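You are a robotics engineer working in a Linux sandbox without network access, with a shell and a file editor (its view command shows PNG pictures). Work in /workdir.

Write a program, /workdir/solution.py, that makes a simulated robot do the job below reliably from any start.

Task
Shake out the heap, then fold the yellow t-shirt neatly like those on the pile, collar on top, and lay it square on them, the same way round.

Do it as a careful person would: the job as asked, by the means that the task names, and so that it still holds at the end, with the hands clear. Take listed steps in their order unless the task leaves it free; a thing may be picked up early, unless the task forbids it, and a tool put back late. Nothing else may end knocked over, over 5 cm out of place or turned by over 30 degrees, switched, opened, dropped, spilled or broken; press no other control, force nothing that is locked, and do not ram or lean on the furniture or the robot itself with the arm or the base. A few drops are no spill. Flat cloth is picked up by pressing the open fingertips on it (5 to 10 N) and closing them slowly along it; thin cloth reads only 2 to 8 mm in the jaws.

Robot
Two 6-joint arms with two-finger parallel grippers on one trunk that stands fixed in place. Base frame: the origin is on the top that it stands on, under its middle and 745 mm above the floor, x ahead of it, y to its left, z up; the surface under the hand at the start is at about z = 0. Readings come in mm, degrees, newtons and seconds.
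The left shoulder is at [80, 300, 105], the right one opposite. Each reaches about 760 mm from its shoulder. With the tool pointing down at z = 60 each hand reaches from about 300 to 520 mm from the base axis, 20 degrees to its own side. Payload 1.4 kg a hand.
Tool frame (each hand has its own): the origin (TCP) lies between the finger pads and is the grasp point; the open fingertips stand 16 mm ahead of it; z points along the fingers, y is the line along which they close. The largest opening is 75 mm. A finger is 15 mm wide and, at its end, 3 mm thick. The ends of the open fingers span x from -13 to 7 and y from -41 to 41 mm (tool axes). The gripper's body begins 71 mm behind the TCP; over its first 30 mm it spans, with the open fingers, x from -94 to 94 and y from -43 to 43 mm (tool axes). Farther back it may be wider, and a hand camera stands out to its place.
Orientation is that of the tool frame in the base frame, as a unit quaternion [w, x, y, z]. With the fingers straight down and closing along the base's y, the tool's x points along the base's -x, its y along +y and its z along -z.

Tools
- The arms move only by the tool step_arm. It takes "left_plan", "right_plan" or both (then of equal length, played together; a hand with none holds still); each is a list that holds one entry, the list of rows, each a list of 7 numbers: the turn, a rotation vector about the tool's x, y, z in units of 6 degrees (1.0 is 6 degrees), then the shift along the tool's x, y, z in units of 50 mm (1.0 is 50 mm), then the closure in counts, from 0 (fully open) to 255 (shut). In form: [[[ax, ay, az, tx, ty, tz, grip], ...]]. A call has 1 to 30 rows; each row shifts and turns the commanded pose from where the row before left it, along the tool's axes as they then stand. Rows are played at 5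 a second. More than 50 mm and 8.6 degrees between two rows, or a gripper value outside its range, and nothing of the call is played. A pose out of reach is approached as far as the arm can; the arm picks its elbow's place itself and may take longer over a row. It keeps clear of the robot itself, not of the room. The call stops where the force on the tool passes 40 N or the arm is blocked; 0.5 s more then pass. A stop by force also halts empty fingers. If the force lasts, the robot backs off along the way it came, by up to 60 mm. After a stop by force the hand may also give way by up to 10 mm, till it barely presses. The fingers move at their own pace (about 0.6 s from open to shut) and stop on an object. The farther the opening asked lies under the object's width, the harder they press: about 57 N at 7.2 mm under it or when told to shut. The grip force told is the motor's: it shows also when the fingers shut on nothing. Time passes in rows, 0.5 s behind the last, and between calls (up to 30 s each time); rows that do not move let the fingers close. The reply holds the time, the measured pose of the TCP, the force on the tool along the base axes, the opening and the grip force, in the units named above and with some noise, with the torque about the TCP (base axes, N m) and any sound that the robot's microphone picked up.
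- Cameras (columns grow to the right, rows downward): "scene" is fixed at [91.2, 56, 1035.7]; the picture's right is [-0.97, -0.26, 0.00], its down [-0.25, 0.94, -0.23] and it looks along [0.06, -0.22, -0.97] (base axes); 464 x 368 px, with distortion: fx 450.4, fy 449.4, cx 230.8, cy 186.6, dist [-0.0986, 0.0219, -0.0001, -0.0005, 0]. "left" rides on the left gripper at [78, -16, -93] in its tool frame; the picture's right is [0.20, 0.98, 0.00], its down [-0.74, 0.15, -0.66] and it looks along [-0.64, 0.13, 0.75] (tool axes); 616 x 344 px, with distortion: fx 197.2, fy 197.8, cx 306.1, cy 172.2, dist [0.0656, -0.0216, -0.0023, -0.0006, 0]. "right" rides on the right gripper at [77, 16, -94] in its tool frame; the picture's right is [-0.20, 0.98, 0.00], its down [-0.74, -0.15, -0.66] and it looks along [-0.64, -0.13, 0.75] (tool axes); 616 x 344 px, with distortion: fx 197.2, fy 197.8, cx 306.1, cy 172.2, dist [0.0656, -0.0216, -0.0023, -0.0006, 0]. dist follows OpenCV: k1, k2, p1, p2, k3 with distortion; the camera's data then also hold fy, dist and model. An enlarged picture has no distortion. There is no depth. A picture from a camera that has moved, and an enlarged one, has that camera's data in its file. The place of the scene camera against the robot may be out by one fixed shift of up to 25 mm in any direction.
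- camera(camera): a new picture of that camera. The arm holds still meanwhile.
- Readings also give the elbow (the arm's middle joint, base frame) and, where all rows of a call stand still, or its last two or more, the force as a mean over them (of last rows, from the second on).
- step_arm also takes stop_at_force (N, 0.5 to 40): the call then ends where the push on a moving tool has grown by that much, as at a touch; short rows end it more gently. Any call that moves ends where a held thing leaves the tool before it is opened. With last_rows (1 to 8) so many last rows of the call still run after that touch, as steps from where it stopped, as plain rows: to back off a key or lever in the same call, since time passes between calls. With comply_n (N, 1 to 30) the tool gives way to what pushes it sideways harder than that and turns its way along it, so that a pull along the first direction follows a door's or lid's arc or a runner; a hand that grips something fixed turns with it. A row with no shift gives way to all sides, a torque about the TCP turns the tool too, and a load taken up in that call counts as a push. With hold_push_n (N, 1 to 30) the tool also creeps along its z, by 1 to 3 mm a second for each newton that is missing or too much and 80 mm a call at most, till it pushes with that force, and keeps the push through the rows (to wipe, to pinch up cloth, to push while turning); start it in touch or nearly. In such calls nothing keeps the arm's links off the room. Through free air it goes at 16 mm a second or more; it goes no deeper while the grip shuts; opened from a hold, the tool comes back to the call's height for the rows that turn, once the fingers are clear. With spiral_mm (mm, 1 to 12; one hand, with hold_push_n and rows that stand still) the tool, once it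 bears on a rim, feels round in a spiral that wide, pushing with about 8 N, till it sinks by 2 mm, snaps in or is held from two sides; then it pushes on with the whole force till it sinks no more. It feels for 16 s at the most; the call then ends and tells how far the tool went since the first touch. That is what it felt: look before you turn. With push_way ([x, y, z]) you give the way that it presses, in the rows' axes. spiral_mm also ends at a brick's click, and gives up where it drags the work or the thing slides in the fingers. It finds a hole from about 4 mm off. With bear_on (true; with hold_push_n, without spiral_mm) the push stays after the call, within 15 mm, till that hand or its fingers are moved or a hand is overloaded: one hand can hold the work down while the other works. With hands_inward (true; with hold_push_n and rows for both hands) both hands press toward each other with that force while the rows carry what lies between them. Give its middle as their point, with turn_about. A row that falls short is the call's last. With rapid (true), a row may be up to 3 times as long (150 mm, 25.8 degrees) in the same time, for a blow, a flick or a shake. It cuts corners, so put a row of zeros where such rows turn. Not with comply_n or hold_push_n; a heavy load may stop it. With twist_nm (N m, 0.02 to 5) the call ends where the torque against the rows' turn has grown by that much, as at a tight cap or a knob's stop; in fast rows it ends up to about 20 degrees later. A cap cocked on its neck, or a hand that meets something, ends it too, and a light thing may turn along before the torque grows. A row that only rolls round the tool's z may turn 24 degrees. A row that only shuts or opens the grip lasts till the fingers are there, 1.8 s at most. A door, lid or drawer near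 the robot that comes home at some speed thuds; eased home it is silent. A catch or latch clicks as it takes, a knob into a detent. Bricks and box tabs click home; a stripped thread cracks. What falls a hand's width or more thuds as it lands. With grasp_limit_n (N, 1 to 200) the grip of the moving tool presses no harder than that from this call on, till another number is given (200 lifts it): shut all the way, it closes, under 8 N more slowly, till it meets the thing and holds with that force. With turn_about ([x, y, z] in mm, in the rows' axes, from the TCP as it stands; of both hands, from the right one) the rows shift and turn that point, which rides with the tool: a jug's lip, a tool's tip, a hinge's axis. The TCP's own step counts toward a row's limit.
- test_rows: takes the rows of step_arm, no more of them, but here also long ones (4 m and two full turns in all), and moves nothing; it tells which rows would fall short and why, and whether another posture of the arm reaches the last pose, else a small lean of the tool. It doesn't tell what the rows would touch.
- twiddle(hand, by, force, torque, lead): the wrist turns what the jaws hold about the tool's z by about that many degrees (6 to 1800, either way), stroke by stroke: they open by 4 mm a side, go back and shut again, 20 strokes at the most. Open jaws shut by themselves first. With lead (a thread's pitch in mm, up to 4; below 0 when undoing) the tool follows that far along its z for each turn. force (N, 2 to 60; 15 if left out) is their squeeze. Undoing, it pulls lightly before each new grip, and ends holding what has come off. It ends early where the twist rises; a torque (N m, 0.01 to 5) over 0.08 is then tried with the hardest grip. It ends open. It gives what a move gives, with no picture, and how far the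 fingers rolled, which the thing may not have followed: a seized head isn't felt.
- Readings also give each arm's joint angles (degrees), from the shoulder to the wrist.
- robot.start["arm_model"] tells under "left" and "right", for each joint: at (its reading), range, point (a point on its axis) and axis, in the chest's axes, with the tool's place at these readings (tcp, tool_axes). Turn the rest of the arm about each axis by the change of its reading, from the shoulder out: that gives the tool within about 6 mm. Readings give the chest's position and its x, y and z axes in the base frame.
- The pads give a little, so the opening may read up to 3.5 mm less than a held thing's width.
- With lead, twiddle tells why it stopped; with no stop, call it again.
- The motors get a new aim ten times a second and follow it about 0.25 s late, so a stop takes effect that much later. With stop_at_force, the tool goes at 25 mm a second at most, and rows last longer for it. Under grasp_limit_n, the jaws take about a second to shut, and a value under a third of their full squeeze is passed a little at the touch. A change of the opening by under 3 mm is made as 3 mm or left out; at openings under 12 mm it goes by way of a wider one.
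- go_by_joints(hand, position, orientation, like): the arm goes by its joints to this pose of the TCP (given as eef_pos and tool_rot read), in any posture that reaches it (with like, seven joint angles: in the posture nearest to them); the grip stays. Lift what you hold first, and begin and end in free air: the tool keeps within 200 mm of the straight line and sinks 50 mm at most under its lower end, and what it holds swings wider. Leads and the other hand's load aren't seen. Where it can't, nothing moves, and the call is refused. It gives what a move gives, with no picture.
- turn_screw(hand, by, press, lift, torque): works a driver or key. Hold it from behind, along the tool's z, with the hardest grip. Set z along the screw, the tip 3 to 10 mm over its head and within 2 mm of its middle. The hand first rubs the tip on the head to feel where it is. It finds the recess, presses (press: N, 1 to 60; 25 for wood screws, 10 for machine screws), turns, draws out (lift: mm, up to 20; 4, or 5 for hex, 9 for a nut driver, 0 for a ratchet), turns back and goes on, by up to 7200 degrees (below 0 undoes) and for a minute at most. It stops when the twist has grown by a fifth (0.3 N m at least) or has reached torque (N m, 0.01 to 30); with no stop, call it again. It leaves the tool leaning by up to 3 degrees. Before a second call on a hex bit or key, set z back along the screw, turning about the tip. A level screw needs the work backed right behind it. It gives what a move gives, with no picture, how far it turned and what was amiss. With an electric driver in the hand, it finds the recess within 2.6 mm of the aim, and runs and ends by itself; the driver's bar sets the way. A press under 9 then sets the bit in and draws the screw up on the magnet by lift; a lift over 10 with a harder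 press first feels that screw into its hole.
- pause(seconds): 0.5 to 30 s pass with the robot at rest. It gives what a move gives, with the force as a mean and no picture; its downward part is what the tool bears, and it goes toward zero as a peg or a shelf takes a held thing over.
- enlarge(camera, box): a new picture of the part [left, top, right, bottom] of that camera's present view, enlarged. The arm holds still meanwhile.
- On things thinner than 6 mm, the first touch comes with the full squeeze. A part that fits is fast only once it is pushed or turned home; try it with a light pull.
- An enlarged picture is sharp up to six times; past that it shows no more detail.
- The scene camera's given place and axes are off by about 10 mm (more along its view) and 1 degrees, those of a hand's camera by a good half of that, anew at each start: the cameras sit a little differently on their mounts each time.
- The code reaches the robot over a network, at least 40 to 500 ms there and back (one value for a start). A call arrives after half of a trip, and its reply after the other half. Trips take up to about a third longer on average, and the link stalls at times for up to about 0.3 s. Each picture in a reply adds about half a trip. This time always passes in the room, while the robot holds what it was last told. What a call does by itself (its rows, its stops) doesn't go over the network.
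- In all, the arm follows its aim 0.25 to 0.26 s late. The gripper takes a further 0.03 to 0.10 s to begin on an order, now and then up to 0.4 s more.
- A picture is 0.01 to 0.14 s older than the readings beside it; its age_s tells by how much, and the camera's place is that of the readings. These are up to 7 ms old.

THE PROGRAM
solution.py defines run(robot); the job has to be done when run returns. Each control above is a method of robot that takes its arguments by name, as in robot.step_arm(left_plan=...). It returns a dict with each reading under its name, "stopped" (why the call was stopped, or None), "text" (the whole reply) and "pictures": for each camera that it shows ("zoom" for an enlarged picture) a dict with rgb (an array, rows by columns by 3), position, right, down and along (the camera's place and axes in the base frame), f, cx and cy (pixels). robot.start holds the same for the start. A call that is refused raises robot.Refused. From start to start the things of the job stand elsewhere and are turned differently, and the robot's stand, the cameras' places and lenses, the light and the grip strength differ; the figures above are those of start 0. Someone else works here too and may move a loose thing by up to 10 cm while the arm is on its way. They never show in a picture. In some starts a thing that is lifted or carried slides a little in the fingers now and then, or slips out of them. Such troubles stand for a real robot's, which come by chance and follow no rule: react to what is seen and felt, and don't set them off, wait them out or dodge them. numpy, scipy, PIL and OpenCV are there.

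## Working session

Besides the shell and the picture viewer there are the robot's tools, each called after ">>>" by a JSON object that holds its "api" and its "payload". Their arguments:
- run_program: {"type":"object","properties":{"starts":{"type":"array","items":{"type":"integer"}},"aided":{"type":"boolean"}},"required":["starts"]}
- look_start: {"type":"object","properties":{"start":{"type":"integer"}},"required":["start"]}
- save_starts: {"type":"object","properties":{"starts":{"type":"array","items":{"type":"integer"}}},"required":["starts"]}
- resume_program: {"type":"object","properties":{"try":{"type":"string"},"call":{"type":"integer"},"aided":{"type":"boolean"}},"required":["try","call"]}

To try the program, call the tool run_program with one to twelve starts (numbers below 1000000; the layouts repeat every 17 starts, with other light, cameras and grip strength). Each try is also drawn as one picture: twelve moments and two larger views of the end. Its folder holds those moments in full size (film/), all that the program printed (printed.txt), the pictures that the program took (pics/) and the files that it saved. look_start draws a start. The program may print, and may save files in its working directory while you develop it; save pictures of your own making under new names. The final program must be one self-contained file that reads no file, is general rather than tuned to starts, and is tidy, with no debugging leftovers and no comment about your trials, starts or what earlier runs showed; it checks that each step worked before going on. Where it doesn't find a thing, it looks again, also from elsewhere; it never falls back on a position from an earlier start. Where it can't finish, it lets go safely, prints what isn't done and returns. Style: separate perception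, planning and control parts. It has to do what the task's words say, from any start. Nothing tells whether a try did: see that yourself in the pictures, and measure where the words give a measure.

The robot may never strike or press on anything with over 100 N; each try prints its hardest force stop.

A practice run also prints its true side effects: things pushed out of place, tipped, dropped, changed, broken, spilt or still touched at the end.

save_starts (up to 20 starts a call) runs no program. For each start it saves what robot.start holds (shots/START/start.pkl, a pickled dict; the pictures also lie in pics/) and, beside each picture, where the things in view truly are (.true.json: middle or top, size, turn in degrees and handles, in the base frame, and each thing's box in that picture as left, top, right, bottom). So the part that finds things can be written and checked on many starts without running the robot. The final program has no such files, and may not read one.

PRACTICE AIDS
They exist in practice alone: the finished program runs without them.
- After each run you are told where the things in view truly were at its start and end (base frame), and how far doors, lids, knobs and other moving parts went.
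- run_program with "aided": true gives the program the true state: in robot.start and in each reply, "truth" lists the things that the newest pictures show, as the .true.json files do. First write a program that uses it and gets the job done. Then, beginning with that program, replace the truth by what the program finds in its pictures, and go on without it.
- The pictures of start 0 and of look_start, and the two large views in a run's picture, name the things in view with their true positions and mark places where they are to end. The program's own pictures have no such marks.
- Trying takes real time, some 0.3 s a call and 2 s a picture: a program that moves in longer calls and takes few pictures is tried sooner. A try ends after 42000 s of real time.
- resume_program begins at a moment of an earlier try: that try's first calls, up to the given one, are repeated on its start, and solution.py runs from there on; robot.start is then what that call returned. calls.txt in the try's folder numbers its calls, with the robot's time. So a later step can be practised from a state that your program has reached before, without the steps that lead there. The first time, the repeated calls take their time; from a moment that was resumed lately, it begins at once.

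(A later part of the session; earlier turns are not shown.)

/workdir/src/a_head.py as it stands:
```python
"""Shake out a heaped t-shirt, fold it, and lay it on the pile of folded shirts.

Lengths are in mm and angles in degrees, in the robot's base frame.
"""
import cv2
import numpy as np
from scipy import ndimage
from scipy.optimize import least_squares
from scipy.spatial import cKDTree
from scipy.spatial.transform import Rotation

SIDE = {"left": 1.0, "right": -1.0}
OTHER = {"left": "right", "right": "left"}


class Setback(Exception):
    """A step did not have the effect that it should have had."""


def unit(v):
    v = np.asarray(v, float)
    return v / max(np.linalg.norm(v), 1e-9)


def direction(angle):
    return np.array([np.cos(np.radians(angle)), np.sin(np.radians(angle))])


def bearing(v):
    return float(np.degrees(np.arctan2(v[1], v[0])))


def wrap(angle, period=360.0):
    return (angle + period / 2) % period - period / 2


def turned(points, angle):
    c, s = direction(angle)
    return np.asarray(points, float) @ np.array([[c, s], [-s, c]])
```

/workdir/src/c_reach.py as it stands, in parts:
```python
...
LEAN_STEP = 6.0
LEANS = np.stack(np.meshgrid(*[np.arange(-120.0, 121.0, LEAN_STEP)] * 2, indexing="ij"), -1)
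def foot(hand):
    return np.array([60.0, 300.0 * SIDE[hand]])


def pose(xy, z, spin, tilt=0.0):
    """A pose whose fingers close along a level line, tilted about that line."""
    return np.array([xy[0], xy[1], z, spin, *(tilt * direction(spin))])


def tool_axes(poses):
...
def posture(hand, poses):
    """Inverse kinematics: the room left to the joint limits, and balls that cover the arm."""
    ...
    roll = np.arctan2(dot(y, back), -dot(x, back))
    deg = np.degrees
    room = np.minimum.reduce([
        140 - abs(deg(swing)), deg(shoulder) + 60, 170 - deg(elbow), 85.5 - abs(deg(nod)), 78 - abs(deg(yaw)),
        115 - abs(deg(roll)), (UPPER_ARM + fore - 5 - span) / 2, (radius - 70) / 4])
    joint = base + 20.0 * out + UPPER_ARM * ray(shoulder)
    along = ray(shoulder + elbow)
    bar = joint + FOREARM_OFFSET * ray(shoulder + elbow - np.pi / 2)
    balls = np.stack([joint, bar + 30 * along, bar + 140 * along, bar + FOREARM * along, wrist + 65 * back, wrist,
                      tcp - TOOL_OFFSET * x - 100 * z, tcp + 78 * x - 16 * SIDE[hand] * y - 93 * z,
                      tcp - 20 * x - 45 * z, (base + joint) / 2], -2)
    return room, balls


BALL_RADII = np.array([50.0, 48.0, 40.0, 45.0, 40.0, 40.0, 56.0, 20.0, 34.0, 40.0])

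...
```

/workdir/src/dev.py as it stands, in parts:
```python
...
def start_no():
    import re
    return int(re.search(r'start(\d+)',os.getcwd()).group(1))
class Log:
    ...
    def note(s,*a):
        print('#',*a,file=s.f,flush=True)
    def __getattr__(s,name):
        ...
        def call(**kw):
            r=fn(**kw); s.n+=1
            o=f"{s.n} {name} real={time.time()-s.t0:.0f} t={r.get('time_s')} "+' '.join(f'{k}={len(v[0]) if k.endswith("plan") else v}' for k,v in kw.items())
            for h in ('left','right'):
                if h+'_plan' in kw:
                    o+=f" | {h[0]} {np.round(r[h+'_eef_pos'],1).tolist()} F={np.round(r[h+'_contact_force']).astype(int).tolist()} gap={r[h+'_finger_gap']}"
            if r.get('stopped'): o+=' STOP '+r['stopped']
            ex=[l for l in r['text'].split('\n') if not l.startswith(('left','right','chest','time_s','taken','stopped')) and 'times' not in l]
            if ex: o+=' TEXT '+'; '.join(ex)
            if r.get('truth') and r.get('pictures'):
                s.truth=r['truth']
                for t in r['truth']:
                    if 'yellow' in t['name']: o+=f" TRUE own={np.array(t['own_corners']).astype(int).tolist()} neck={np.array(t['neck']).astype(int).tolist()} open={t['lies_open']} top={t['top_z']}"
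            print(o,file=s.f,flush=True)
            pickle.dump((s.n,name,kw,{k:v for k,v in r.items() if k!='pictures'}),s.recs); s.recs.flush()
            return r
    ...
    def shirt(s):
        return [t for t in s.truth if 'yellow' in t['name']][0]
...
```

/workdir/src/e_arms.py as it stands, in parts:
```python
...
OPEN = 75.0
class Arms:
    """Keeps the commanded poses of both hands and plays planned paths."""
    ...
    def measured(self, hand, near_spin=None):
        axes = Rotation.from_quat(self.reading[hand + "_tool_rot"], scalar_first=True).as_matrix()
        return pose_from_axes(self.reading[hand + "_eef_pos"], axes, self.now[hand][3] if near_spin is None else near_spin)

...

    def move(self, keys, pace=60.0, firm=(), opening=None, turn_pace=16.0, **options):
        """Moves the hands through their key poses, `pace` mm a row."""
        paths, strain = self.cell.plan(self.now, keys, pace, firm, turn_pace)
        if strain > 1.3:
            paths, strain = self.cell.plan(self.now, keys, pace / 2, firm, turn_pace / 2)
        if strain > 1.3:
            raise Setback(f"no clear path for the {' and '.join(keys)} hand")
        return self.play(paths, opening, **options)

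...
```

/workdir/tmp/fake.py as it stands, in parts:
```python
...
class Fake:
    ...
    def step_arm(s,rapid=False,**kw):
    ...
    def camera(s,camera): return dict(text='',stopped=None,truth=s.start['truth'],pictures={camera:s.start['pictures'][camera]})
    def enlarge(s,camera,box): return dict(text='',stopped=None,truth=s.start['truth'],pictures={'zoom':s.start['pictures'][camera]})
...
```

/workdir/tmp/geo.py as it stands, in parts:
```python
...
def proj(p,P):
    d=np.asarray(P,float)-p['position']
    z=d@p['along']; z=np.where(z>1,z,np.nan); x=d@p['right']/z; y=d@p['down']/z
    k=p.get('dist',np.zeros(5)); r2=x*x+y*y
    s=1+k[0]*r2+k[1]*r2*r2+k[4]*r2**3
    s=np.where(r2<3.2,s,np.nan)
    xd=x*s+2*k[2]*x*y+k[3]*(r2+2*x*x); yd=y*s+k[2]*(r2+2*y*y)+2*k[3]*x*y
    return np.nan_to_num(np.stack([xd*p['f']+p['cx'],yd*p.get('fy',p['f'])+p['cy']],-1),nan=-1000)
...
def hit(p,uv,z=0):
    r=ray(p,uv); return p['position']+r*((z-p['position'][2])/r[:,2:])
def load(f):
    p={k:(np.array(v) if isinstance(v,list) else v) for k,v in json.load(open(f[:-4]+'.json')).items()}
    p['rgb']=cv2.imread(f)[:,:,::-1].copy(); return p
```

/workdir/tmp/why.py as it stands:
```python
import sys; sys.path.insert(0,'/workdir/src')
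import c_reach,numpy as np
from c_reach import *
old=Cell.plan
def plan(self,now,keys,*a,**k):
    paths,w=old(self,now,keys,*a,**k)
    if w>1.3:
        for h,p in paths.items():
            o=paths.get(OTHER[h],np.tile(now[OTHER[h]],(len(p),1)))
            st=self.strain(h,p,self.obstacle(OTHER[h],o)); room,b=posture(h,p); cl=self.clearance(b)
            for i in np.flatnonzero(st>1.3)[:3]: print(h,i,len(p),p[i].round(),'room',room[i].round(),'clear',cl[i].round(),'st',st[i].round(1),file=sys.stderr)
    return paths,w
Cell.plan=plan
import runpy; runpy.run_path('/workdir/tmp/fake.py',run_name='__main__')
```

>>> {"api": "run_program", "payload": {"starts": [5,15,22,32], "aided": true}}

```text
start 5: the program ran to its end; ended at 63 s after 236 calls; force stops 0; side effects: none; picture: runs/007_start5/film.png
truly, at the start (base frame, mm): yellow t-shirt middle [187.0, 80.0, 28.0], its own corners (two of the hem, then the upper outer ends) [[245.0, 50.0, 2.0], [234.0, 142.0, 2.0], [209.0, 174.0, 1.0], [214.0, -9.0, 1.0]], the middle of its top edge [93.0, 120.0, 2.0], 21% lying open; folded pink t-shirt middle [309.0, -489.0, 39.0], turned 89.0 degrees; folded green t-shirt middle [299.0, -491.0, 18.0], turned 86.0 degrees; shirt board middle [303.0, -493.0, 4.0], turned 88.0 degrees
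truly, at the end (base frame, mm): yellow t-shirt middle [187.0, 80.0, 28.0], its own corners (two of the hem, then the upper outer ends) [[245.0, 50.0, 2.0], [234.0, 142.0, 2.0], [209.0, 174.0, 1.0], [214.0, -9.0, 1.0]], the middle of its top edge [93.0, 120.0, 2.0], 21% lying open; folded pink t-shirt middle [309.0, -489.0, 39.0], turned 89.0 degrees; folded green t-shirt middle [299.0, -491.0, 18.0], turned 86.0 degrees; shirt board middle [303.0, -493.0, 4.0], turned 88.0 degrees

start 15: the program ran to its end; ended at 66 s after 216 calls; force stops 0; side effects: none; picture: runs/007_start15/film.png
truly, at the start (base frame, mm): yellow t-shirt middle [225.0, 96.0, 28.0], its own corners (two of the hem, then the upper outer ends) [[290.0, 99.0, 2.0], [235.0, 173.0, 2.0], [198.0, 189.0, 1.0], [293.0, 32.0, 1.0]], the middle of its top edge [123.0, 84.0, 2.0], 21% lying open; folded pink t-shirt middle [394.0, -455.0, 39.0], turned 105.0 degrees; folded green t-shirt middle [384.0, -467.0, 18.0], turned 102.0 degrees; shirt board middle [390.0, -460.0, 4.0], turned 104.0 degrees
truly, at the end (base frame, mm): yellow t-shirt middle [225.0, 96.0, 28.0], its own corners (two of the hem, then the upper outer ends) [[290.0, 99.0, 2.0], [235.0, 173.0, 2.0], [198.0, 189.0, 1.0], [293.0, 32.0, 1.0]], the middle of its top edge [123.0, 84.0, 2.0], 21% lying open; folded pink t-shirt middle [394.0, -455.0, 39.0], turned 105.0 degrees; folded green t-shirt middle [384.0, -467.0, 18.0], turned 102.0 degrees; shirt board middle [390.0, -460.0, 4.0], turned 104.0 degrees

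start 22: the program ran to its end; ended at 45 s after 366 calls; force stops 0; side effects: none; picture: runs/007_start22/film.png
truly, at the start (base frame, mm): yellow t-shirt middle [187.0, 80.0, 28.0], its own corners (two of the hem, then the upper outer ends) [[245.0, 50.0, 2.0], [234.0, 142.0, 2.0], [209.0, 174.0, 1.0], [214.0, -9.0, 1.0]], the middle of its top edge [93.0, 120.0, 2.0], 21% lying open; folded pink t-shirt middle [309.0, -489.0, 39.0], turned 89.0 degrees; folded green t-shirt middle [299.0, -491.0, 18.0], turned 86.0 degrees; shirt board middle [303.0, -493.0, 4.0], turned 88.0 degrees
truly, at the end (base frame, mm): yellow t-shirt middle [187.0, 80.0, 28.0], its own corners (two of the hem, then the upper outer ends) [[245.0, 50.0, 2.0], [234.0, 142.0, 2.0], [209.0, 174.0, 1.0], [214.0, -9.0, 1.0]], the middle of its top edge [93.0, 120.0, 2.0], 21% lying open; folded pink t-shirt middle [309.0, -489.0, 39.0], turned 89.0 degrees; folded green t-shirt middle [299.0, -491.0, 18.0], turned 86.0 degrees; shirt board middle [303.0, -493.0, 4.0], turned 88.0 degrees

start 32: the program ran to its end; ended at 21 s after 459 calls; force stops 0; side effects: none; picture: runs/007_start32/film.png
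truly, at the start (base frame, mm): yellow t-shirt middle [225.0, 96.0, 28.0], its own corners (two of the hem, then the upper outer ends) [[290.0, 99.0, 2.0], [235.0, 173.0, 2.0], [198.0, 189.0, 1.0], [293.0, 32.0, 1.0]], the middle of its top edge [123.0, 84.0, 2.0], 21% lying open; folded pink t-shirt middle [394.0, -455.0, 39.0], turned 105.0 degrees; folded green t-shirt middle [384.0, -467.0, 18.0], turned 102.0 degrees; shirt board middle [390.0, -460.0, 4.0], turned 104.0 degrees
truly, at the end (base frame, mm): yellow t-shirt middle [225.0, 96.0, 28.0], its own corners (two of the hem, then the upper outer ends) [[290.0, 99.0, 2.0], [235.0, 173.0, 2.0], [198.0, 189.0, 1.0], [293.0, 32.0, 1.0]], the middle of its top edge [123.0, 84.0, 2.0], 21% lying open; folded pink t-shirt middle [394.0, -455.0, 39.0], turned 105.0 degrees; folded green t-shirt middle [384.0, -467.0, 18.0], turned 102.0 degrees; shirt board middle [390.0, -460.0, 4.0], turned 104.0 degrees
```

View /workdir/tmp/a.png

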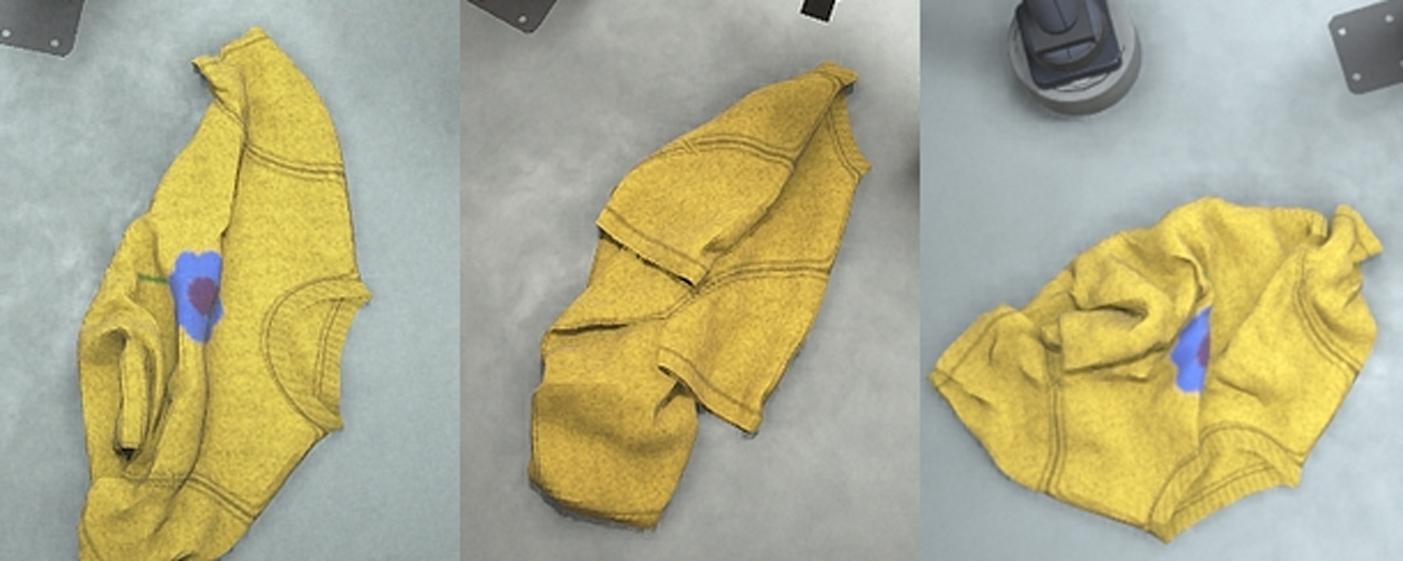

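```bash
cd /workdir; python3 - <<'E'
import pickle,glob,re,collections
T=sum((pickle.load(open(f,'rb')) for f in glob.glob('runs/007*/tests.pkl')),[])
print(len(T))
for P,t in T[:4]: print(list(P),t[:400])
E
```

```text
1277
['left'] every row is in reach
['right'] right hand would fall short: row 10, 11, 12, 13, 14, 15, 16, 17, 18, 19, 20, 21, 22, 23, 24, 25, 26, 27, 28, 29, 30 (row 10: the arm would meet the robot's body; short by 6.0 mm and 0.0 degrees; no clear posture reaches the last pose from here; it does with the tool turned by [-13.0, -1.0, -7.0] degrees about the base axes)
['left', 'right'] every row is in reach
['left'] left hand would fall short: row 29, 30 (row 29: the arm would meet the robot's body; short by 4.0 mm and 0.0 degrees; no clear posture reaches the last pose from here; it does with the tool turned by [-25.0, 16.0, -2.0] degrees about the base axes)
```

```bash
cd /workdir; cat > tmp/m.py <<'E'
from dev_err import *
import re,collections
T=sum((pickle.load(open(f,'rb')) for f in glob.glob('runs/007*/tests.pkl')),[])
cnt=collections.Counter(); body=[];free=[];arm=[];free2=[];selfc=[]
for P,t in T:
    m=sorted((int(a),b) for a,b in re.findall(r"\(row (\d+): ([^;]*);",t))
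    k,why=m[0] if m else (31,'ok'); cnt[(len(P),why,k<=1)]+=1
    if k<=1: continue
    if len(P)==1:
        (h,p),=P.items(); b=posture(h,p)[1]*[1,SIDE[h],1]; b=np.concatenate([b,(p[:,:3]*[1,SIDE[h],1])[:,None]],1)
        if 'body' in why: body.append(b[k-2])
        if 'itself' in why: selfc.append(b[k-2])
        free+=list(b[:max(k-2,0)])
    else:
        a,b=posture('left',P['left'])[1],posture('right',P['right'])[1]
        d=np.linalg.norm(a[:,:,None]-b[:,None],axis=-1)-BALL_RADII[:,None]-BALL_RADII
        if 'other' in why: arm.append((d[k-2].min(),np.unravel_index(d[k-2].argmin(),(10,10)),np.linalg.norm(P['left'][k-2,:3]-P['right'][k-2,:3])))
print(cnt)
body=np.array(body)
cam=body[:,7]; dc=np.hypot(cam[:,0]-60,cam[:,1]-300)
import cv2
im=np.full((700,1400,3),255,np.uint8); free=np.array(free)
def plot(c,col,r):
    for q in c:
        if q[2]<100: cv2.circle(im,(int(100+q[1]*1.3),int(500-q[0]*2)),r,col,-1)
        elif q[2]<200: cv2.circle(im,(int(800+q[1]*1.3),int(500-q[0]*2)),r,col,-1)
plot(free[:,7],(0,200,0),1);plot(cam,(0,0,255),3)
for o in (100,800):
    for y in range(0,401,100): cv2.line(im,(int(o+y*1.3),0),(int(o+y*1.3),700),(150,150,150))
for x in range(0,251,50): cv2.line(im,(0,500-2*x),(1400,500-2*x),(150,150,150))
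cv2.imwrite('tmp/a.png',im)
g=collections.defaultdict(list)
for d,ij,tt in arm: g[tuple(sorted(map(int,ij)))].append(d)
for k,v in sorted(g.items()): print(k,len(v),np.percentile(v,[0,50,90,100]))
pickle.dump((body,free),open('tmp/body.pkl','wb'))
E
python3 tmp/m.py
```

```text
Counter({(1, 'ok', False): 444, (1, "the arm would meet the robot's body", False): 380, (2, 'ok', False): 245, (2, "the arm would meet the robot's body", True): 79, (2, 'the arm would meet the other arm', False): 77, (1, 'joint 6 at its end (1 is at the shoulder)', False): 16, (2, 'joint 4 at its end (1 is at the shoulder)', False): 14, (1, 'joint 4 at its end (1 is at the shoulder)', False): 8, (2, "the arm would meet the robot's body", False): 6, (2, 'the arm would meet the other arm', True): 2, (1, "the arm would meet the robot's body", True): 2, (2, "the arm can't take that pose from this posture", False): 2, (1, 'joint 3 at its end (1 is at the shoulder)', False): 1, (1, 'the arm would meet the other arm', False): 1})
(2, 4) 2 [ 7. 13. 18. 19.]
(3, 4) 6 [-0.  9. 19. 25.]
(4, 4) 16 [-15.  -3.   3.   6.]
(4, 5) 7 [-6.  4.  6.  7.]
(4, 6) 7 [-20. -11.   5.  12.]
(4, 7) 1 [11. 11. 11. 11.]
(4, 9) 1 [23. 23. 23. 23.]
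(5, 6) 1 [5. 5. 5. 5.]
(6, 6) 17 [-50.  -9.  -2.  11.]
(6, 7) 18 [-60. -25.  -9.  -5.]
(8, 8) 1 [-26. -26. -26. -26.]
```

View /workdir/tmp/a.png

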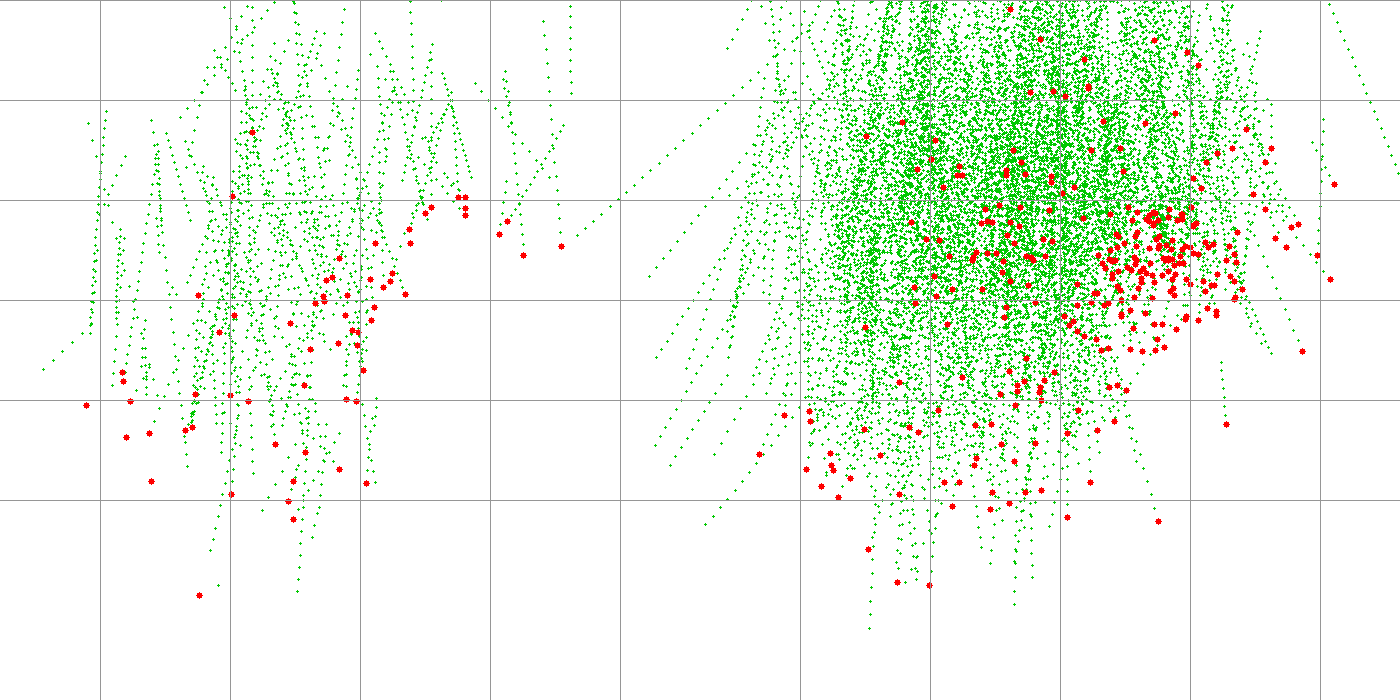

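```bash
cd /workdir; cat > tmp/m.py <<'E'
from dev_err import *
body,free=pickle.load(open('tmp/body.pkl','rb'))
def seg(p,a,b):
    d=b-a;t=np.clip(((p-a)*d).sum(-1)/(d*d).sum(-1),0,1);return np.linalg.norm(p-a-t[...,None]*d,axis=-1)
def box(p,lo,hi): return np.linalg.norm(np.maximum(np.maximum(np.array(lo)-p,p-hi),0),axis=-1)
def feats(b):
    p=b[:,[3,4,5,6,7,8,10]]; base=np.array([60,300,105.])
    rr=np.hypot(p[...,0],p[...,1])
    return np.stack([seg(p,base,b[:,0:1]),seg(p,base*[1,1,0],base),box(p,[24,200,0],[96,400,20]),rr,np.hypot(np.maximum(rr-55,0),np.maximum(p[...,2]-30,0))],-1)
F,B=feats(free),feats(body)
th=np.percentile(F,0.01,axis=0);print(th.T)
ex=(B-th).reshape(len(B),-1); print(np.percentile(ex.min(1),[50,75,90,95,99,100]))
for i in np.unique(ex.argmin(1)):
    m=ex.argmin(1)==i; print(['P','motor','W','body','cam','fing','tcp'][i//5],['upper','col','plate','pole','polefoot'][i%5],m.sum(),np.percentile(B.reshape(len(B),-1)[m,i],[0,50,90,100]))
for i in np.argsort(-ex.min(1))[:6]: print(body[i][[7,10,6]].round().tolist())
E
python3 tmp/m.py
```

```text
[[105. 167. 102. 115.  59. 107.  85.]
 [107. 167. 102. 115.  68. 107.  84.]
 [135. 152. 116.  88.  31.  68.  35.]
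 [ 16.  24.  31.  60.  25.  74.  65.]
 [170.  89.  99.  74.  33.  69.  29.]]
[15. 20. 26. 28. 34. 39.]
P plate 1 [127. 127. 127. 127.]
P polefoot 1 [173. 173. 173. 173.]
motor upper 1 [161. 161. 161. 161.]
motor plate 3 [141. 143. 156. 159.]
motor pole 17 [15. 30. 44. 47.]
motor polefoot 3 [ 83.  91. 111. 116.]
W upper 2 [ 94. 106. 116. 118.]
W pole 3 [23. 28. 35. 37.]
W polefoot 1 [95. 95. 95. 95.]
body upper 35 [104. 132. 142. 154.]
body col 1 [110. 110. 110. 110.]
body plate 1 [106. 106. 106. 106.]
body pole 10 [ 54.  83.  93. 100.]
body polefoot 5 [66. 72. 87. 89.]
cam upper 50 [57. 68. 75. 87.]
cam col 95 [ 63.  85.  93. 102.]
cam plate 18 [18. 47. 52. 63.]
cam pole 12 [16. 36. 45. 48.]
cam polefoot 6 [23. 42. 62. 67.]
fing upper 51 [103. 126. 133. 142.]
fing col 12 [116. 124. 135. 136.]
fing plate 9 [ 71.  86.  95. 100.]
fing pole 5 [61. 76. 88. 93.]
fing polefoot 22 [ 62.  80.  91. 100.]
tcp upper 4 [ 73.  91.  99. 102.]
tcp col 1 [103. 103. 103. 103.]
tcp plate 9 [32. 60. 62. 64.]
tcp pole 1 [69. 69. 69. 69.]
tcp polefoot 1 [40. 40. 40. 40.]
[[114.0, 155.0, 182.0], [124.0, 98.0, 74.0], [93.0, 36.0, 158.0]]
[[245.0, 162.0, 182.0], [209.0, 213.0, 77.0], [199.0, 275.0, 166.0]]
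[[156.0, 211.0, 160.0], [206.0, 283.0, 74.0], [195.0, 327.0, 173.0]]
[[64.0, 17.0, 96.0], [173.0, 54.0, 54.0], [148.0, 83.0, 157.0]]
[[92.0, 203.0, 105.0], [97.0, 81.0, 107.0], [75.0, 130.0, 202.0]]
[[75.0, 162.0, 71.0], [149.0, 71.0, 106.0], [70.0, 99.0, 177.0]]
```

```bash
cd /workdir; python3 - <<'E'
s=open('src/c_reach.py').read()
s=s.replace("bar + 30 * along","bar + 54 * along")
i=s.index("BALL_RADII = ")
s=s[:i]+'''BALL_RADII = np.array([50.0, 48.0, 42.0, 48.0, 44.0, 40.0, 58.0, 20.0, 38.0, 48.0])
HAND_BALLS, HAND_RADII = slice(6, 9), np.array([60.0, 18.0, 55.0])


def resample(path, ticks):
    return np.stack([np.interp(ticks, np.arange(len(path)), column) for column in path.T], 1)


class Cell:
    """The space that the arms keep to: off the wall ahead, the mast, and the wall and shelf at the sides."""
    FRONT, BACK, FLANK = 630.0, -170.0, 425.0
    EAVES, HEADROOM = 250.0, np.array([400.0, 388.0, 378.0, 372.0, 362.0, 362.0, 345.0, 380.0, 365.0, 400.0])

    def __init__(self):
        self.open_side = 0.0

    def clearance(self, hand, balls):
        x, y, z = balls[..., 0], balls[..., 1], balls[..., 2]
        aside = np.where(y * self.open_side > 0, 0.0, abs(y)) + BALL_RADII
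        room = np.minimum.reduce([
            self.FRONT - x - BALL_RADII, x - BALL_RADII - self.BACK, self.FLANK - aside,
            np.maximum(self.EAVES - aside, self.HEADROOM - z), np.hypot(x, y) - BALL_RADII - 35.0, z - BALL_RADII + 8.0])
        grip = balls[..., HAND_BALLS, :]
        x, y, z = grip[..., 0], grip[..., 1], grip[..., 2]
        base = np.array([*foot(hand), 105.0])
        upper = balls[..., :1, :] - base
        share = np.clip(((grip - base) * upper).sum(-1) / (upper**2).sum(-1), 0, 1)
        beyond_plate = np.maximum(abs(np.stack([x, abs(y), z], -1) - [60.0, 300.0, 0.0]) - [36.0, 100.0, 20.0], 0)
        own = np.minimum.reduce([
            np.linalg.norm(grip - base - share[..., None] * upper, axis=-1) - 72.0,
            np.hypot(np.hypot(x - 60.0, abs(y) - 300.0), np.maximum(z - 105.0, 0)) - 76.0,
            np.linalg.norm(beyond_plate, axis=-1) - 38.0,
            np.hypot(np.maximum(np.hypot(x, y) - 55.0, 0), np.maximum(z - 30.0, 0)) - 35.0]) - HAND_RADII
        return np.minimum(room.min(-1), own.min(-1))

    def strain(self, hand, poses, other=None):
        """0 where a pose is comfortable, 1 at the edge of what is allowed, and more beyond it."""
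        room, balls = posture(hand, poses)
        gap = self.clearance(hand, balls)
        if other is not None:
            centres, radii = other
            square = ((balls**2).sum(-1)[..., None] + (centres**2).sum(-1)[..., None, :]
                      - 2 * balls @ np.swapaxes(centres, -1, -2))
            between = np.sqrt(np.maximum(square, 0)) - BALL_RADII[:, None] - radii
            gap = np.minimum(gap, between.min((-1, -2)) - 4.0)
        return np.maximum(np.maximum(1 - room / 5.0, 1 - gap / 10.0), 0.0)

    @staticmethod
    def obstacle(hand, poses):
        return posture(hand, poses)[1], BALL_RADII

    def lean_path(self, hand, path, firm, other):
        """Leans the tool along a path as little as is needed; `firm` marks poses to be kept as they are."""
        if self.strain(hand, path, other).max() < 0.7:
            return path
        shape = LEANS.shape[:2]
        effort = (LEANS**2).sum(-1) / 900.0
        steps = [(i, j) for i in (-1, 0, 1) for j in (-1, 0, 1)]
        pinned = np.flatnonzero(firm)
        total, trace = np.zeros(shape), []
        for k, p in enumerate(path):
            trial = np.broadcast_to(p, shape + (6,)).copy()
            trial[..., 4:] += LEANS
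            usable = abs(LEANS).max(-1) <= LEAN_STEP * abs(pinned - k).min()
            usable &= (np.linalg.norm(trial[..., 4:], axis=-1) < 112) & (trial[..., 4:] @ unit(p[:2] - foot(hand)) > -45)
            usable |= effort == 0
            strain = self.strain(hand, trial[usable], (other[0][k], other[1]))
            cost = np.full(shape, 1e9)
            cost[usable] = effort[usable] + 10 * strain**2 + 300 * np.maximum(strain - 0.8, 0)
            padded = np.pad(total, 1, constant_values=1e12)
            options = np.stack([padded[1 + i:1 + i + shape[0], 1 + j:1 + j + shape[1]] + 1.0 * (i * i + j * j)
                                for i, j in steps])
            trace.append(options.argmin(0))
            total = cost + options.min(0)
        node, leans = np.unravel_index(total.argmin(), shape), []
        for came in trace[::-1]:
            leans.append(LEANS[node])
            node = tuple(np.add(node, steps[came[node]]))
        rough, smooth = path.copy(), path.copy()
        rough[:, 4:] += leans[::-1]
        smooth[:, 4:] += ndimage.gaussian_filter1d(np.array(leans[::-1]), 1.2, axis=0, mode="nearest")
        fine = (self.strain(hand, smooth, other) < np.maximum(self.strain(hand, rough, other), 0.8)) & ~firm
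        return np.where(fine[:, None], smooth, rough)

    def worst_strain(self, now, paths):
        """The highest strain on the paths, not counting a strain that they start with and ease."""
        worst = 0.0
        for hand, path in paths.items():
            strain = self.strain(hand, path, self.obstacle(OTHER[hand], paths.get(OTHER[hand], now[OTHER[hand]])))
            eased = np.flatnonzero(strain <= 0.9)
            worst = max(worst, strain[eased[0] if len(eased) else -1:].max(), 2 * (strain.max() - max(strain[0], 0.5)))
        return worst

    def plan(self, now, keys, firm_keys=(), step=16.0):
        """Fine paths through each moving hand's key poses, where the keys lie on them, and their worst strain."""
        keys = {hand: np.vstack([now[hand], *way]) for hand, way in keys.items()}
        counts = np.ceil(np.maximum(spacing(keys, step, step / 2), 1e-3))
        marks = np.r_[0, np.cumsum(counts)].astype(int)
        ticks = np.arange(marks[-1] + 1)
        firm = np.isin(ticks, [0, *marks[1:][list(firm_keys)]])
        paths = {hand: np.tile(now[hand], (len(ticks), 1)) for hand in SIDE}
        for hand, way in keys.items():
            paths[hand] = resample(way, np.interp(ticks, marks, np.arange(len(marks))))
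        order = sorted(keys, key=lambda hand: SIDE[hand] * self.open_side)
        for hand in order:
            other = paths[OTHER[hand]]
            first_of_two = len(order) == 2 and hand == order[0]
            obstacle = (other[:, None, :3], np.array([55.0])) if first_of_two else self.obstacle(OTHER[hand], other)
            paths[hand] = self.lean_path(hand, paths[hand], firm, obstacle)
        if len(order) == 2 and self.worst_strain(now, paths) > 1.0:
            for hand in order:
                paths[hand] = self.lean_path(hand, paths[hand], firm, self.obstacle(OTHER[hand], paths[OTHER[hand]]))
        paths = {hand: paths[hand] for hand in keys}
        return paths, marks, self.worst_strain(now, paths)

    def rows(self, now, keys, firm_keys, pace, turn_pace):
        """Clear paths with one pose a row, or None. `pace` is in mm a row: one value, or one for each key."""
        for step in (16.0, 7.0):
            paths, marks, strain = self.plan(now, keys, firm_keys, step)
            if strain <= 1.0:
                break
        else:
            return None
        for slowing in (1.0, 0.6, 0.35):
            ticks = [0.0]
            for first, last, speed in zip(marks, marks[1:], np.broadcast_to(pace, len(marks) - 1)):
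                part = {hand: path[first:last + 1] for hand, path in paths.items()}
                length = np.r_[0, np.cumsum(spacing(part, speed, turn_pace) + 1e-9)] / slowing
                ticks += list(first + np.interp(np.linspace(0, length[-1], max(int(length[-1] + 0.95), 1) + 1)[1:],
                                                length, np.arange(len(length))))
            coarse = {hand: resample(path, ticks) for hand, path in paths.items()}
            between = {hand: resample(path, np.arange(0, len(path) - 0.9, 0.25)) for hand, path in coarse.items()}
            if self.worst_strain(now, between) <= 1.1:
                return coarse
        return paths


def spacing(paths, pace, turn_pace):
    """How many rows each step of these simultaneous paths takes."""
    steps = np.array([np.diff(path, axis=0) for path in paths.values()])
    return np.maximum(np.linalg.norm(steps[..., :3], axis=-1) / pace,
                      np.linalg.norm(steps[..., 3:], axis=-1) / turn_pace).max(0)
'''
open('src/c_reach.py','w').write(s)
s=open('src/e_arms.py').read()
i=s.index("    def move(")
s=s[:i]+'''    def move(self, keys, pace=70.0, firm=(), opening=None, turn_pace=20.0, **options):
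        """Moves the hands through their key poses, `pace` mm a row."""
        paths = self.cell.rows(self.now, keys, firm, pace, turn_pace)
        if paths is None:
            raise Setback(f"no clear path for the {' and '.join(keys)} hand")
        self.play(paths, opening, **options)

    def play(self, paths, opening=None, **options):
        """Plays paths that begin at the present poses; `opening` gives a hand one opening, or one a row."""
        count = len(next(iter(paths.values()))) - 1
        gaps = {hand: np.broadcast_to((opening or {}).get(hand, self.opening[hand]), count) for hand in paths}
        done, restarts = 0, 0
        while done < count:
            part = {hand: np.vstack([self.now[hand], path[done + 1:done + 25]]) for hand, path in paths.items()}
            played, trouble = self.send(part, {hand: gaps[hand][done:done + 24] for hand in paths}, options)
            done += played
            if trouble and "left the tool" in trouble and restarts < 3:
                restarts += 1
            elif trouble and "stop_at_force" in options:
                return
            elif trouble:
                raise Setback(trouble)

    def send(self, paths, gaps, options):
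        """One call of step_arm: gives the number of rows that were played in full, and what cut it short."""
        cuts = np.ceil(spacing(paths, 148.0, 18.0) * 0.8 + 1e-6)
        for path in paths.values():
            turns = Rotation.from_matrix(tool_axes(path))
            cuts = np.maximum.reduce([cuts, np.ceil(np.degrees((turns[:-1].inv() * turns[1:]).magnitude()) / 25.0),
                                      np.ceil(np.linalg.norm(np.diff(path[:, :3], axis=0), axis=1) / 148.0)])
        cuts = cuts[np.cumsum(cuts) <= 30]
        ticks = np.interp(np.arange(cuts.sum() + 1), np.r_[0, np.cumsum(cuts)], np.arange(len(cuts) + 1))
        rows = {}
        for hand, path in paths.items():
            path = resample(path, ticks)
            turns = Rotation.from_matrix(tool_axes(path))
            rows[hand] = np.c_[(turns[:-1].inv() * turns[1:]).as_rotvec(degrees=True) / 6.0,
                               turns[:-1].inv().apply(np.diff(path[:, :3], axis=0)) / 50.0,
                               np.round(255 * (1 - np.clip(gaps[hand][ticks[:-1].astype(int)] / OPEN, 0, 1)))]
        every = np.vstack(list(rows.values()))
        if np.linalg.norm(every[:, :3], axis=1).max() > 1.42 or np.linalg.norm(every[:, 3:6], axis=1).max() > 0.99:
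            options = dict(options, rapid=True)
        self.reading = self.robot.step_arm(**{hand + "_plan": [part.tolist()] for hand, part in rows.items()}, **options)
        short = [line for line in self.reading["text"].splitlines() if "out of reach" in line]
        trouble = self.reading["stopped"] or (short[0] if short else None)
        played = len(cuts)
        if trouble:
            row = re.search(r"row (\\d+)", trouble)
            played = int(ticks[min(int(row.group(1)), len(ticks) - 1) - 1]) if row else played - 1
        for hand, path in paths.items():
            self.now[hand] = self.measured(hand) if trouble else path[played].copy()
            self.opening[hand] = float(gaps[hand][min(played, len(cuts) - 1)])
        return played, trouble

    def grip(self, opening, **options):
        self.play({hand: np.tile(self.now[hand], (2, 1)) for hand in opening}, opening, **options)
'''
open('src/e_arms.py','w').write(s)
s=open('src/a_head.py').read().replace("import cv2\n","import re\n\nimport cv2\n"); open('src/a_head.py','w').write(s)
s=open('src/dev.py').read().replace("('left','right','chest'","('left_','right_','left joints','right joints','hardest','stops so','chest'"); open('src/dev.py','w').write(s)
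s=open('tmp/why.py').read().replace("paths,w=old","paths,mk,w=old").replace("return paths,w","return paths,mk,w").replace("self.clearance(b)","self.clearance(h,b)").replace("1.3","1.0"); open('tmp/why.py','w').write(s)
E
cat > solution.py <<'E'
import sys; sys.path.insert(0,'/workdir/src'); sys.path.insert(0,'/workdir/tmp')
from e_arms import *
from dev import *
from geo import proj
@guarded
def run(robot):
    s=start_no(); A=Arms(robot); g=1 if s%17 in (3,4,6,7,9,10,14,16) else -1; A.cell.open_side=g
    free='left' if g>0 else 'right'; tight=OTHER[free]; up=np.array([0,0,1,0,0,0.])
    sc=robot.start['pictures']['scene']; c=np.array(robot.shirt()['centre'][:2])
    def park(h): return pose([450,SIDE[h]*310],120,0,68)
    A.move({h:[park(h)] for h in SIDE}); robot.camera(camera='scene')
    for b in ([0,0,232,184],[232,0,464,184],[0,184,232,368],[232,184,464,368]): robot.enlarge(camera='scene',box=b)
    for h in (tight,free):
        for xy,vs in (([460,SIDE[h]*170],[(0,40),(0,15),(60,35),(-60,35)]),([480,-SIDE[h]*60],[(0,40)]),([330,SIDE[h]*250],[(0,40),(-SIDE[h]*60,35)])):
            if np.linalg.norm(xy-c)<190: continue
            for ds,ti in vs:
                P=pose(xy,16*np.cos(np.radians(ti)),bearing(xy-foot(h))+ds,ti)
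                try:
                    A.move({h:[P+90*up,P+18*up]},firm=[1],opening={h:40})
                    A.move({h:[P-14*up]},pace=4,firm=[0],stop_at_force=6)
                    robot.note('touch',h,P,A.measured(h))
                    u,v=proj(sc,P[:3]); u=np.clip(u,58,406); v=np.clip(v,46,322)
                    robot.enlarge(camera='scene',box=[int(u-58),int(v-46),int(u+58),int(v+46)]); robot.camera(camera=h)
                    A.move({h:[P+90*up]})
                except Setback as e: robot.note('setback',h,P,e)
        A.move({h:[park(h)]})
    h=free; pile={10:(96,604),3:(94,536),15:(394,-455),5:(309,-489),8:(380,-575),13:(403,-598)}[s%17]; hd=bearing(pile-foot(h))
    A.move({h:[A.now[h]+100*up]})
    for z,ds,ti,back in ((170,0,10,120),(130,0,0,100),(110,0,0,40),(130,70,0,60),(130,-70,0,60),(130,0,25,160),(90,0,15,20)):
        try: A.move({h:[pose(pile-back*direction(hd+ds),z,hd+ds,ti)]}); robot.camera(camera=h)
        except Setback as e: robot.note('setback',e)
E
python3 tmp/why.py 10 3 15 5 8 13; grep -c setback tmp/f_start{10,3,15,5,8,13}/log.txt
```

```text
10 sim 84.4 cpu 0.3 []
3 sim 83.4 cpu 0.4 []
15 sim 73.8 cpu 0.3 []
5 sim 83.8 cpu 0.3 []
8 sim 84.2 cpu 0.3 []
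13 sim 83.8 cpu 0.3 []
tmp/f_start10/log.txt:0
tmp/f_start3/log.txt:1
tmp/f_start15/log.txt:0
tmp/f_start5/log.txt:0
tmp/f_start8/log.txt:0
tmp/f_start13/log.txt:0left 8 11 [ 64. 407. 130.  68.  27.   2.] room -3.0 clear -7.0 st 1.7
left 9 11 [ 68. 392. 130.  75.  33.  -2.] room -7.0 clear -18.0 st 2.8
left 10 11 [ 71. 378. 130.  82.  40.  -5.] room -11.0 clear -27.0 st 3.7
left 17 23 [ 63. 411. 130.  66.  19.  -4.] room -2.0 clear -4.0 st 1.4
left 18 23 [ 65. 404. 130.  69.  23.  -7.] room -4.0 clear -8.0 st 1.8
left 19 23 [ 66. 398. 130.  72.  28.  -8.] room -6.0 clear -13.0 st 2.3
```

>>> {"api": "save_starts", "payload": {"starts": [17,18,19,20,21,22,23,24,25,26,27,28,29,30,31,32,33,1000,2001,30002]}}

```text
shots/17: start.pkl, pics/000_scene.true.json, pics/000_right.true.json, pics/000_left.true.json
shots/18: start.pkl, pics/000_scene.true.json, pics/000_right.true.json, pics/000_left.true.json
shots/19: start.pkl, pics/000_scene.true.json, pics/000_right.true.json, pics/000_left.true.json
shots/20: start.pkl, pics/000_scene.true.json, pics/000_right.true.json, pics/000_left.true.json
shots/21: start.pkl, pics/000_scene.true.json, pics/000_right.true.json, pics/000_left.true.json
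shots/22: start.pkl, pics/000_scene.true.json, pics/000_right.true.json, pics/000_left.true.json
shots/23: start.pkl, pics/000_scene.true.json, pics/000_right.true.json, pics/000_left.true.json
shots/24: start.pkl, pics/000_scene.true.json, pics/000_right.true.json, pics/000_left.true.json
shots/25: start.pkl, pics/000_scene.true.json, pics/000_right.true.json, pics/000_left.true.json
shots/26: start.pkl, pics/000_scene.true.json, pics/000_right.true.json, pics/000_left.true.json
shots/27: start.pkl, pics/000_scene.true.json, pics/000_right.true.json, pics/000_left.true.json
shots/28: start.pkl, pics/000_scene.true.json, pics/000_right.true.json, pics/000_left.true.json
shots/29: start.pkl, pics/000_scene.true.json, pics/000_right.true.json, pics/000_left.true.json
shots/30: start.pkl, pics/000_scene.true.json, pics/000_right.true.json, pics/000_left.true.json
shots/31: start.pkl, pics/000_scene.true.json, pics/000_right.true.json, pics/000_left.true.json
shots/32: start.pkl, pics/000_scene.true.json, pics/000_right.true.json, pics/000_left.true.json
shots/33: start.pkl, pics/000_scene.true.json, pics/000_right.true.json, pics/000_left.true.json
shots/1000: start.pkl, pics/000_scene.true.json, pics/000_right.true.json, pics/000_left.true.json
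shots/2001: start.pkl, pics/000_scene.true.json, pics/000_right.true.json, pics/000_left.true.json
shots/30002: start.pkl, pics/000_scene.true.json, pics/000_right.true.json, pics/000_left.true.json
```

```bash
cd /workdir; cat > tmp/m.py <<'E'
from geo import *
np.set_printoptions(precision=0,suppress=True,linewidth=200)
for s in list(range(17,34))+[1000,2001,30002]:
    d=pickle.load(open(f'shots/{s}/start.pkl','rb')); p=d['pictures']['scene']
    t=json.load(open(f'shots/{s}/pics/000_scene.true.json'))['things'][0]
    vis=[]
    for x in (150,330,520):
        ys=np.arange(-800,800,10); uv=proj(p,np.c_[ys*0+x,ys,ys*0]); ok=ys[(uv>0).all(1)&(uv<[464,368]).all(1)]; vis.append((int(ok[0]),int(ok[-1])) if len(ok) else None)
    print(s,p['position'],p['f'],t['centre'][:2],hit(p,[232,184])[0,:2],vis)
E
python3 tmp/m.py
```

```text
17 [ 138.  151. 1034.] 450.4 [237.0, -42.0] [ 138. -205.] [(-760, 210), (-760, 220), (-760, 220)]
18 [ 239.   45. 1036.] 450.4 [217.0, -106.0] [ 164. -149.] [(-660, 290), (-730, 230), (-800, 160)]
19 [ 124.   70. 1043.] 450.4 [227.0, -41.0] [ 138. -179.] [(-680, 240), (-670, 250), (-660, 270)]
20 [ 236.  -22. 1002.] 450.4 [270.0, 39.0] [165. 100.] [(-380, 620), (-270, 740), (-150, 580)]
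21 [ -0. -19. 958.] 379.4 [233.0, 14.0] [259. -14.] [(-620, 590), (-650, 630), (-670, 670)]
22 [ 195. -144.  978.] 329.2 [187.0, 80.0] [174.  67.] [(-460, 740), (-440, 760), (-420, 790)]
23 [ 288.  128. 1009.] 430.1 [320.0, 35.0] [238.  48.] [(-430, 600), (-540, 490), (-640, 370)]
24 [ 433. -186.  989.] 450.4 [325.0, 90.0] [198. 178.] [(-350, 790), (-230, 790), (-100, 790)]
25 [ 181.  -66. 1030.] 450.4 [252.0, 7.0] [ 168. -133.] [(-570, 290), (-600, 260), (-630, 240)]
26 [ 184.   42. 1005.] 450.4 [258.0, 33.0] [137. 156.] [(-280, 650), (-200, 730), (-120, 680)]
27 [ 253.  126. 1025.] 450.4 [233.0, 32.0] [159. 145.] [(-400, 700), (-420, 660), (-220, 620)]
28 [ 207.   57. 1056.] 450.4 [179.0, -80.0] [ 139. -123.] [(-640, 320), (-710, 250), (-790, 190)]
29 [326. -54. 950.] 318.8 [169.0, 35.0] [223.  60.] [(-770, 790), (-580, 790), (-390, 790)]
30 [ 126. -157. 1011.] 450.4 [180.0, -20.0] [ 207. -121.] [(-730, 450), (-650, 550), (-570, 240)]
31 [ 70. 145. 977.] 400.1 [235.0, 43.0] [328.  36.] [(-560, 700), (-670, 650), (-790, 600)]
32 [275. 124. 962.] 384.3 [225.0, 96.0] [202.  51.] [(-590, 730), (-760, 550), (-510, 370)]
33 [ 57. -40. 974.] 450.4 [342.0, 52.0] [282. 104.] [(-420, 690), (-460, 790), (-360, 640)]
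1000 [ 268.  151. 1001.] 322.2 [235.0, 43.0] [170. -41.] [(-800, 580), (-800, 490), (-800, 400)]
2001 [-62. -10. 928.] 450.4 [169.0, 35.0] [214. -19.] [(-520, 480), (-550, 500), (-590, 530)]
30002 [-11. -55. 947.] 403.7 [235.0, 43.0] [269. -33.] [(-600, 530), (-610, 570), (-630, 630)]
```

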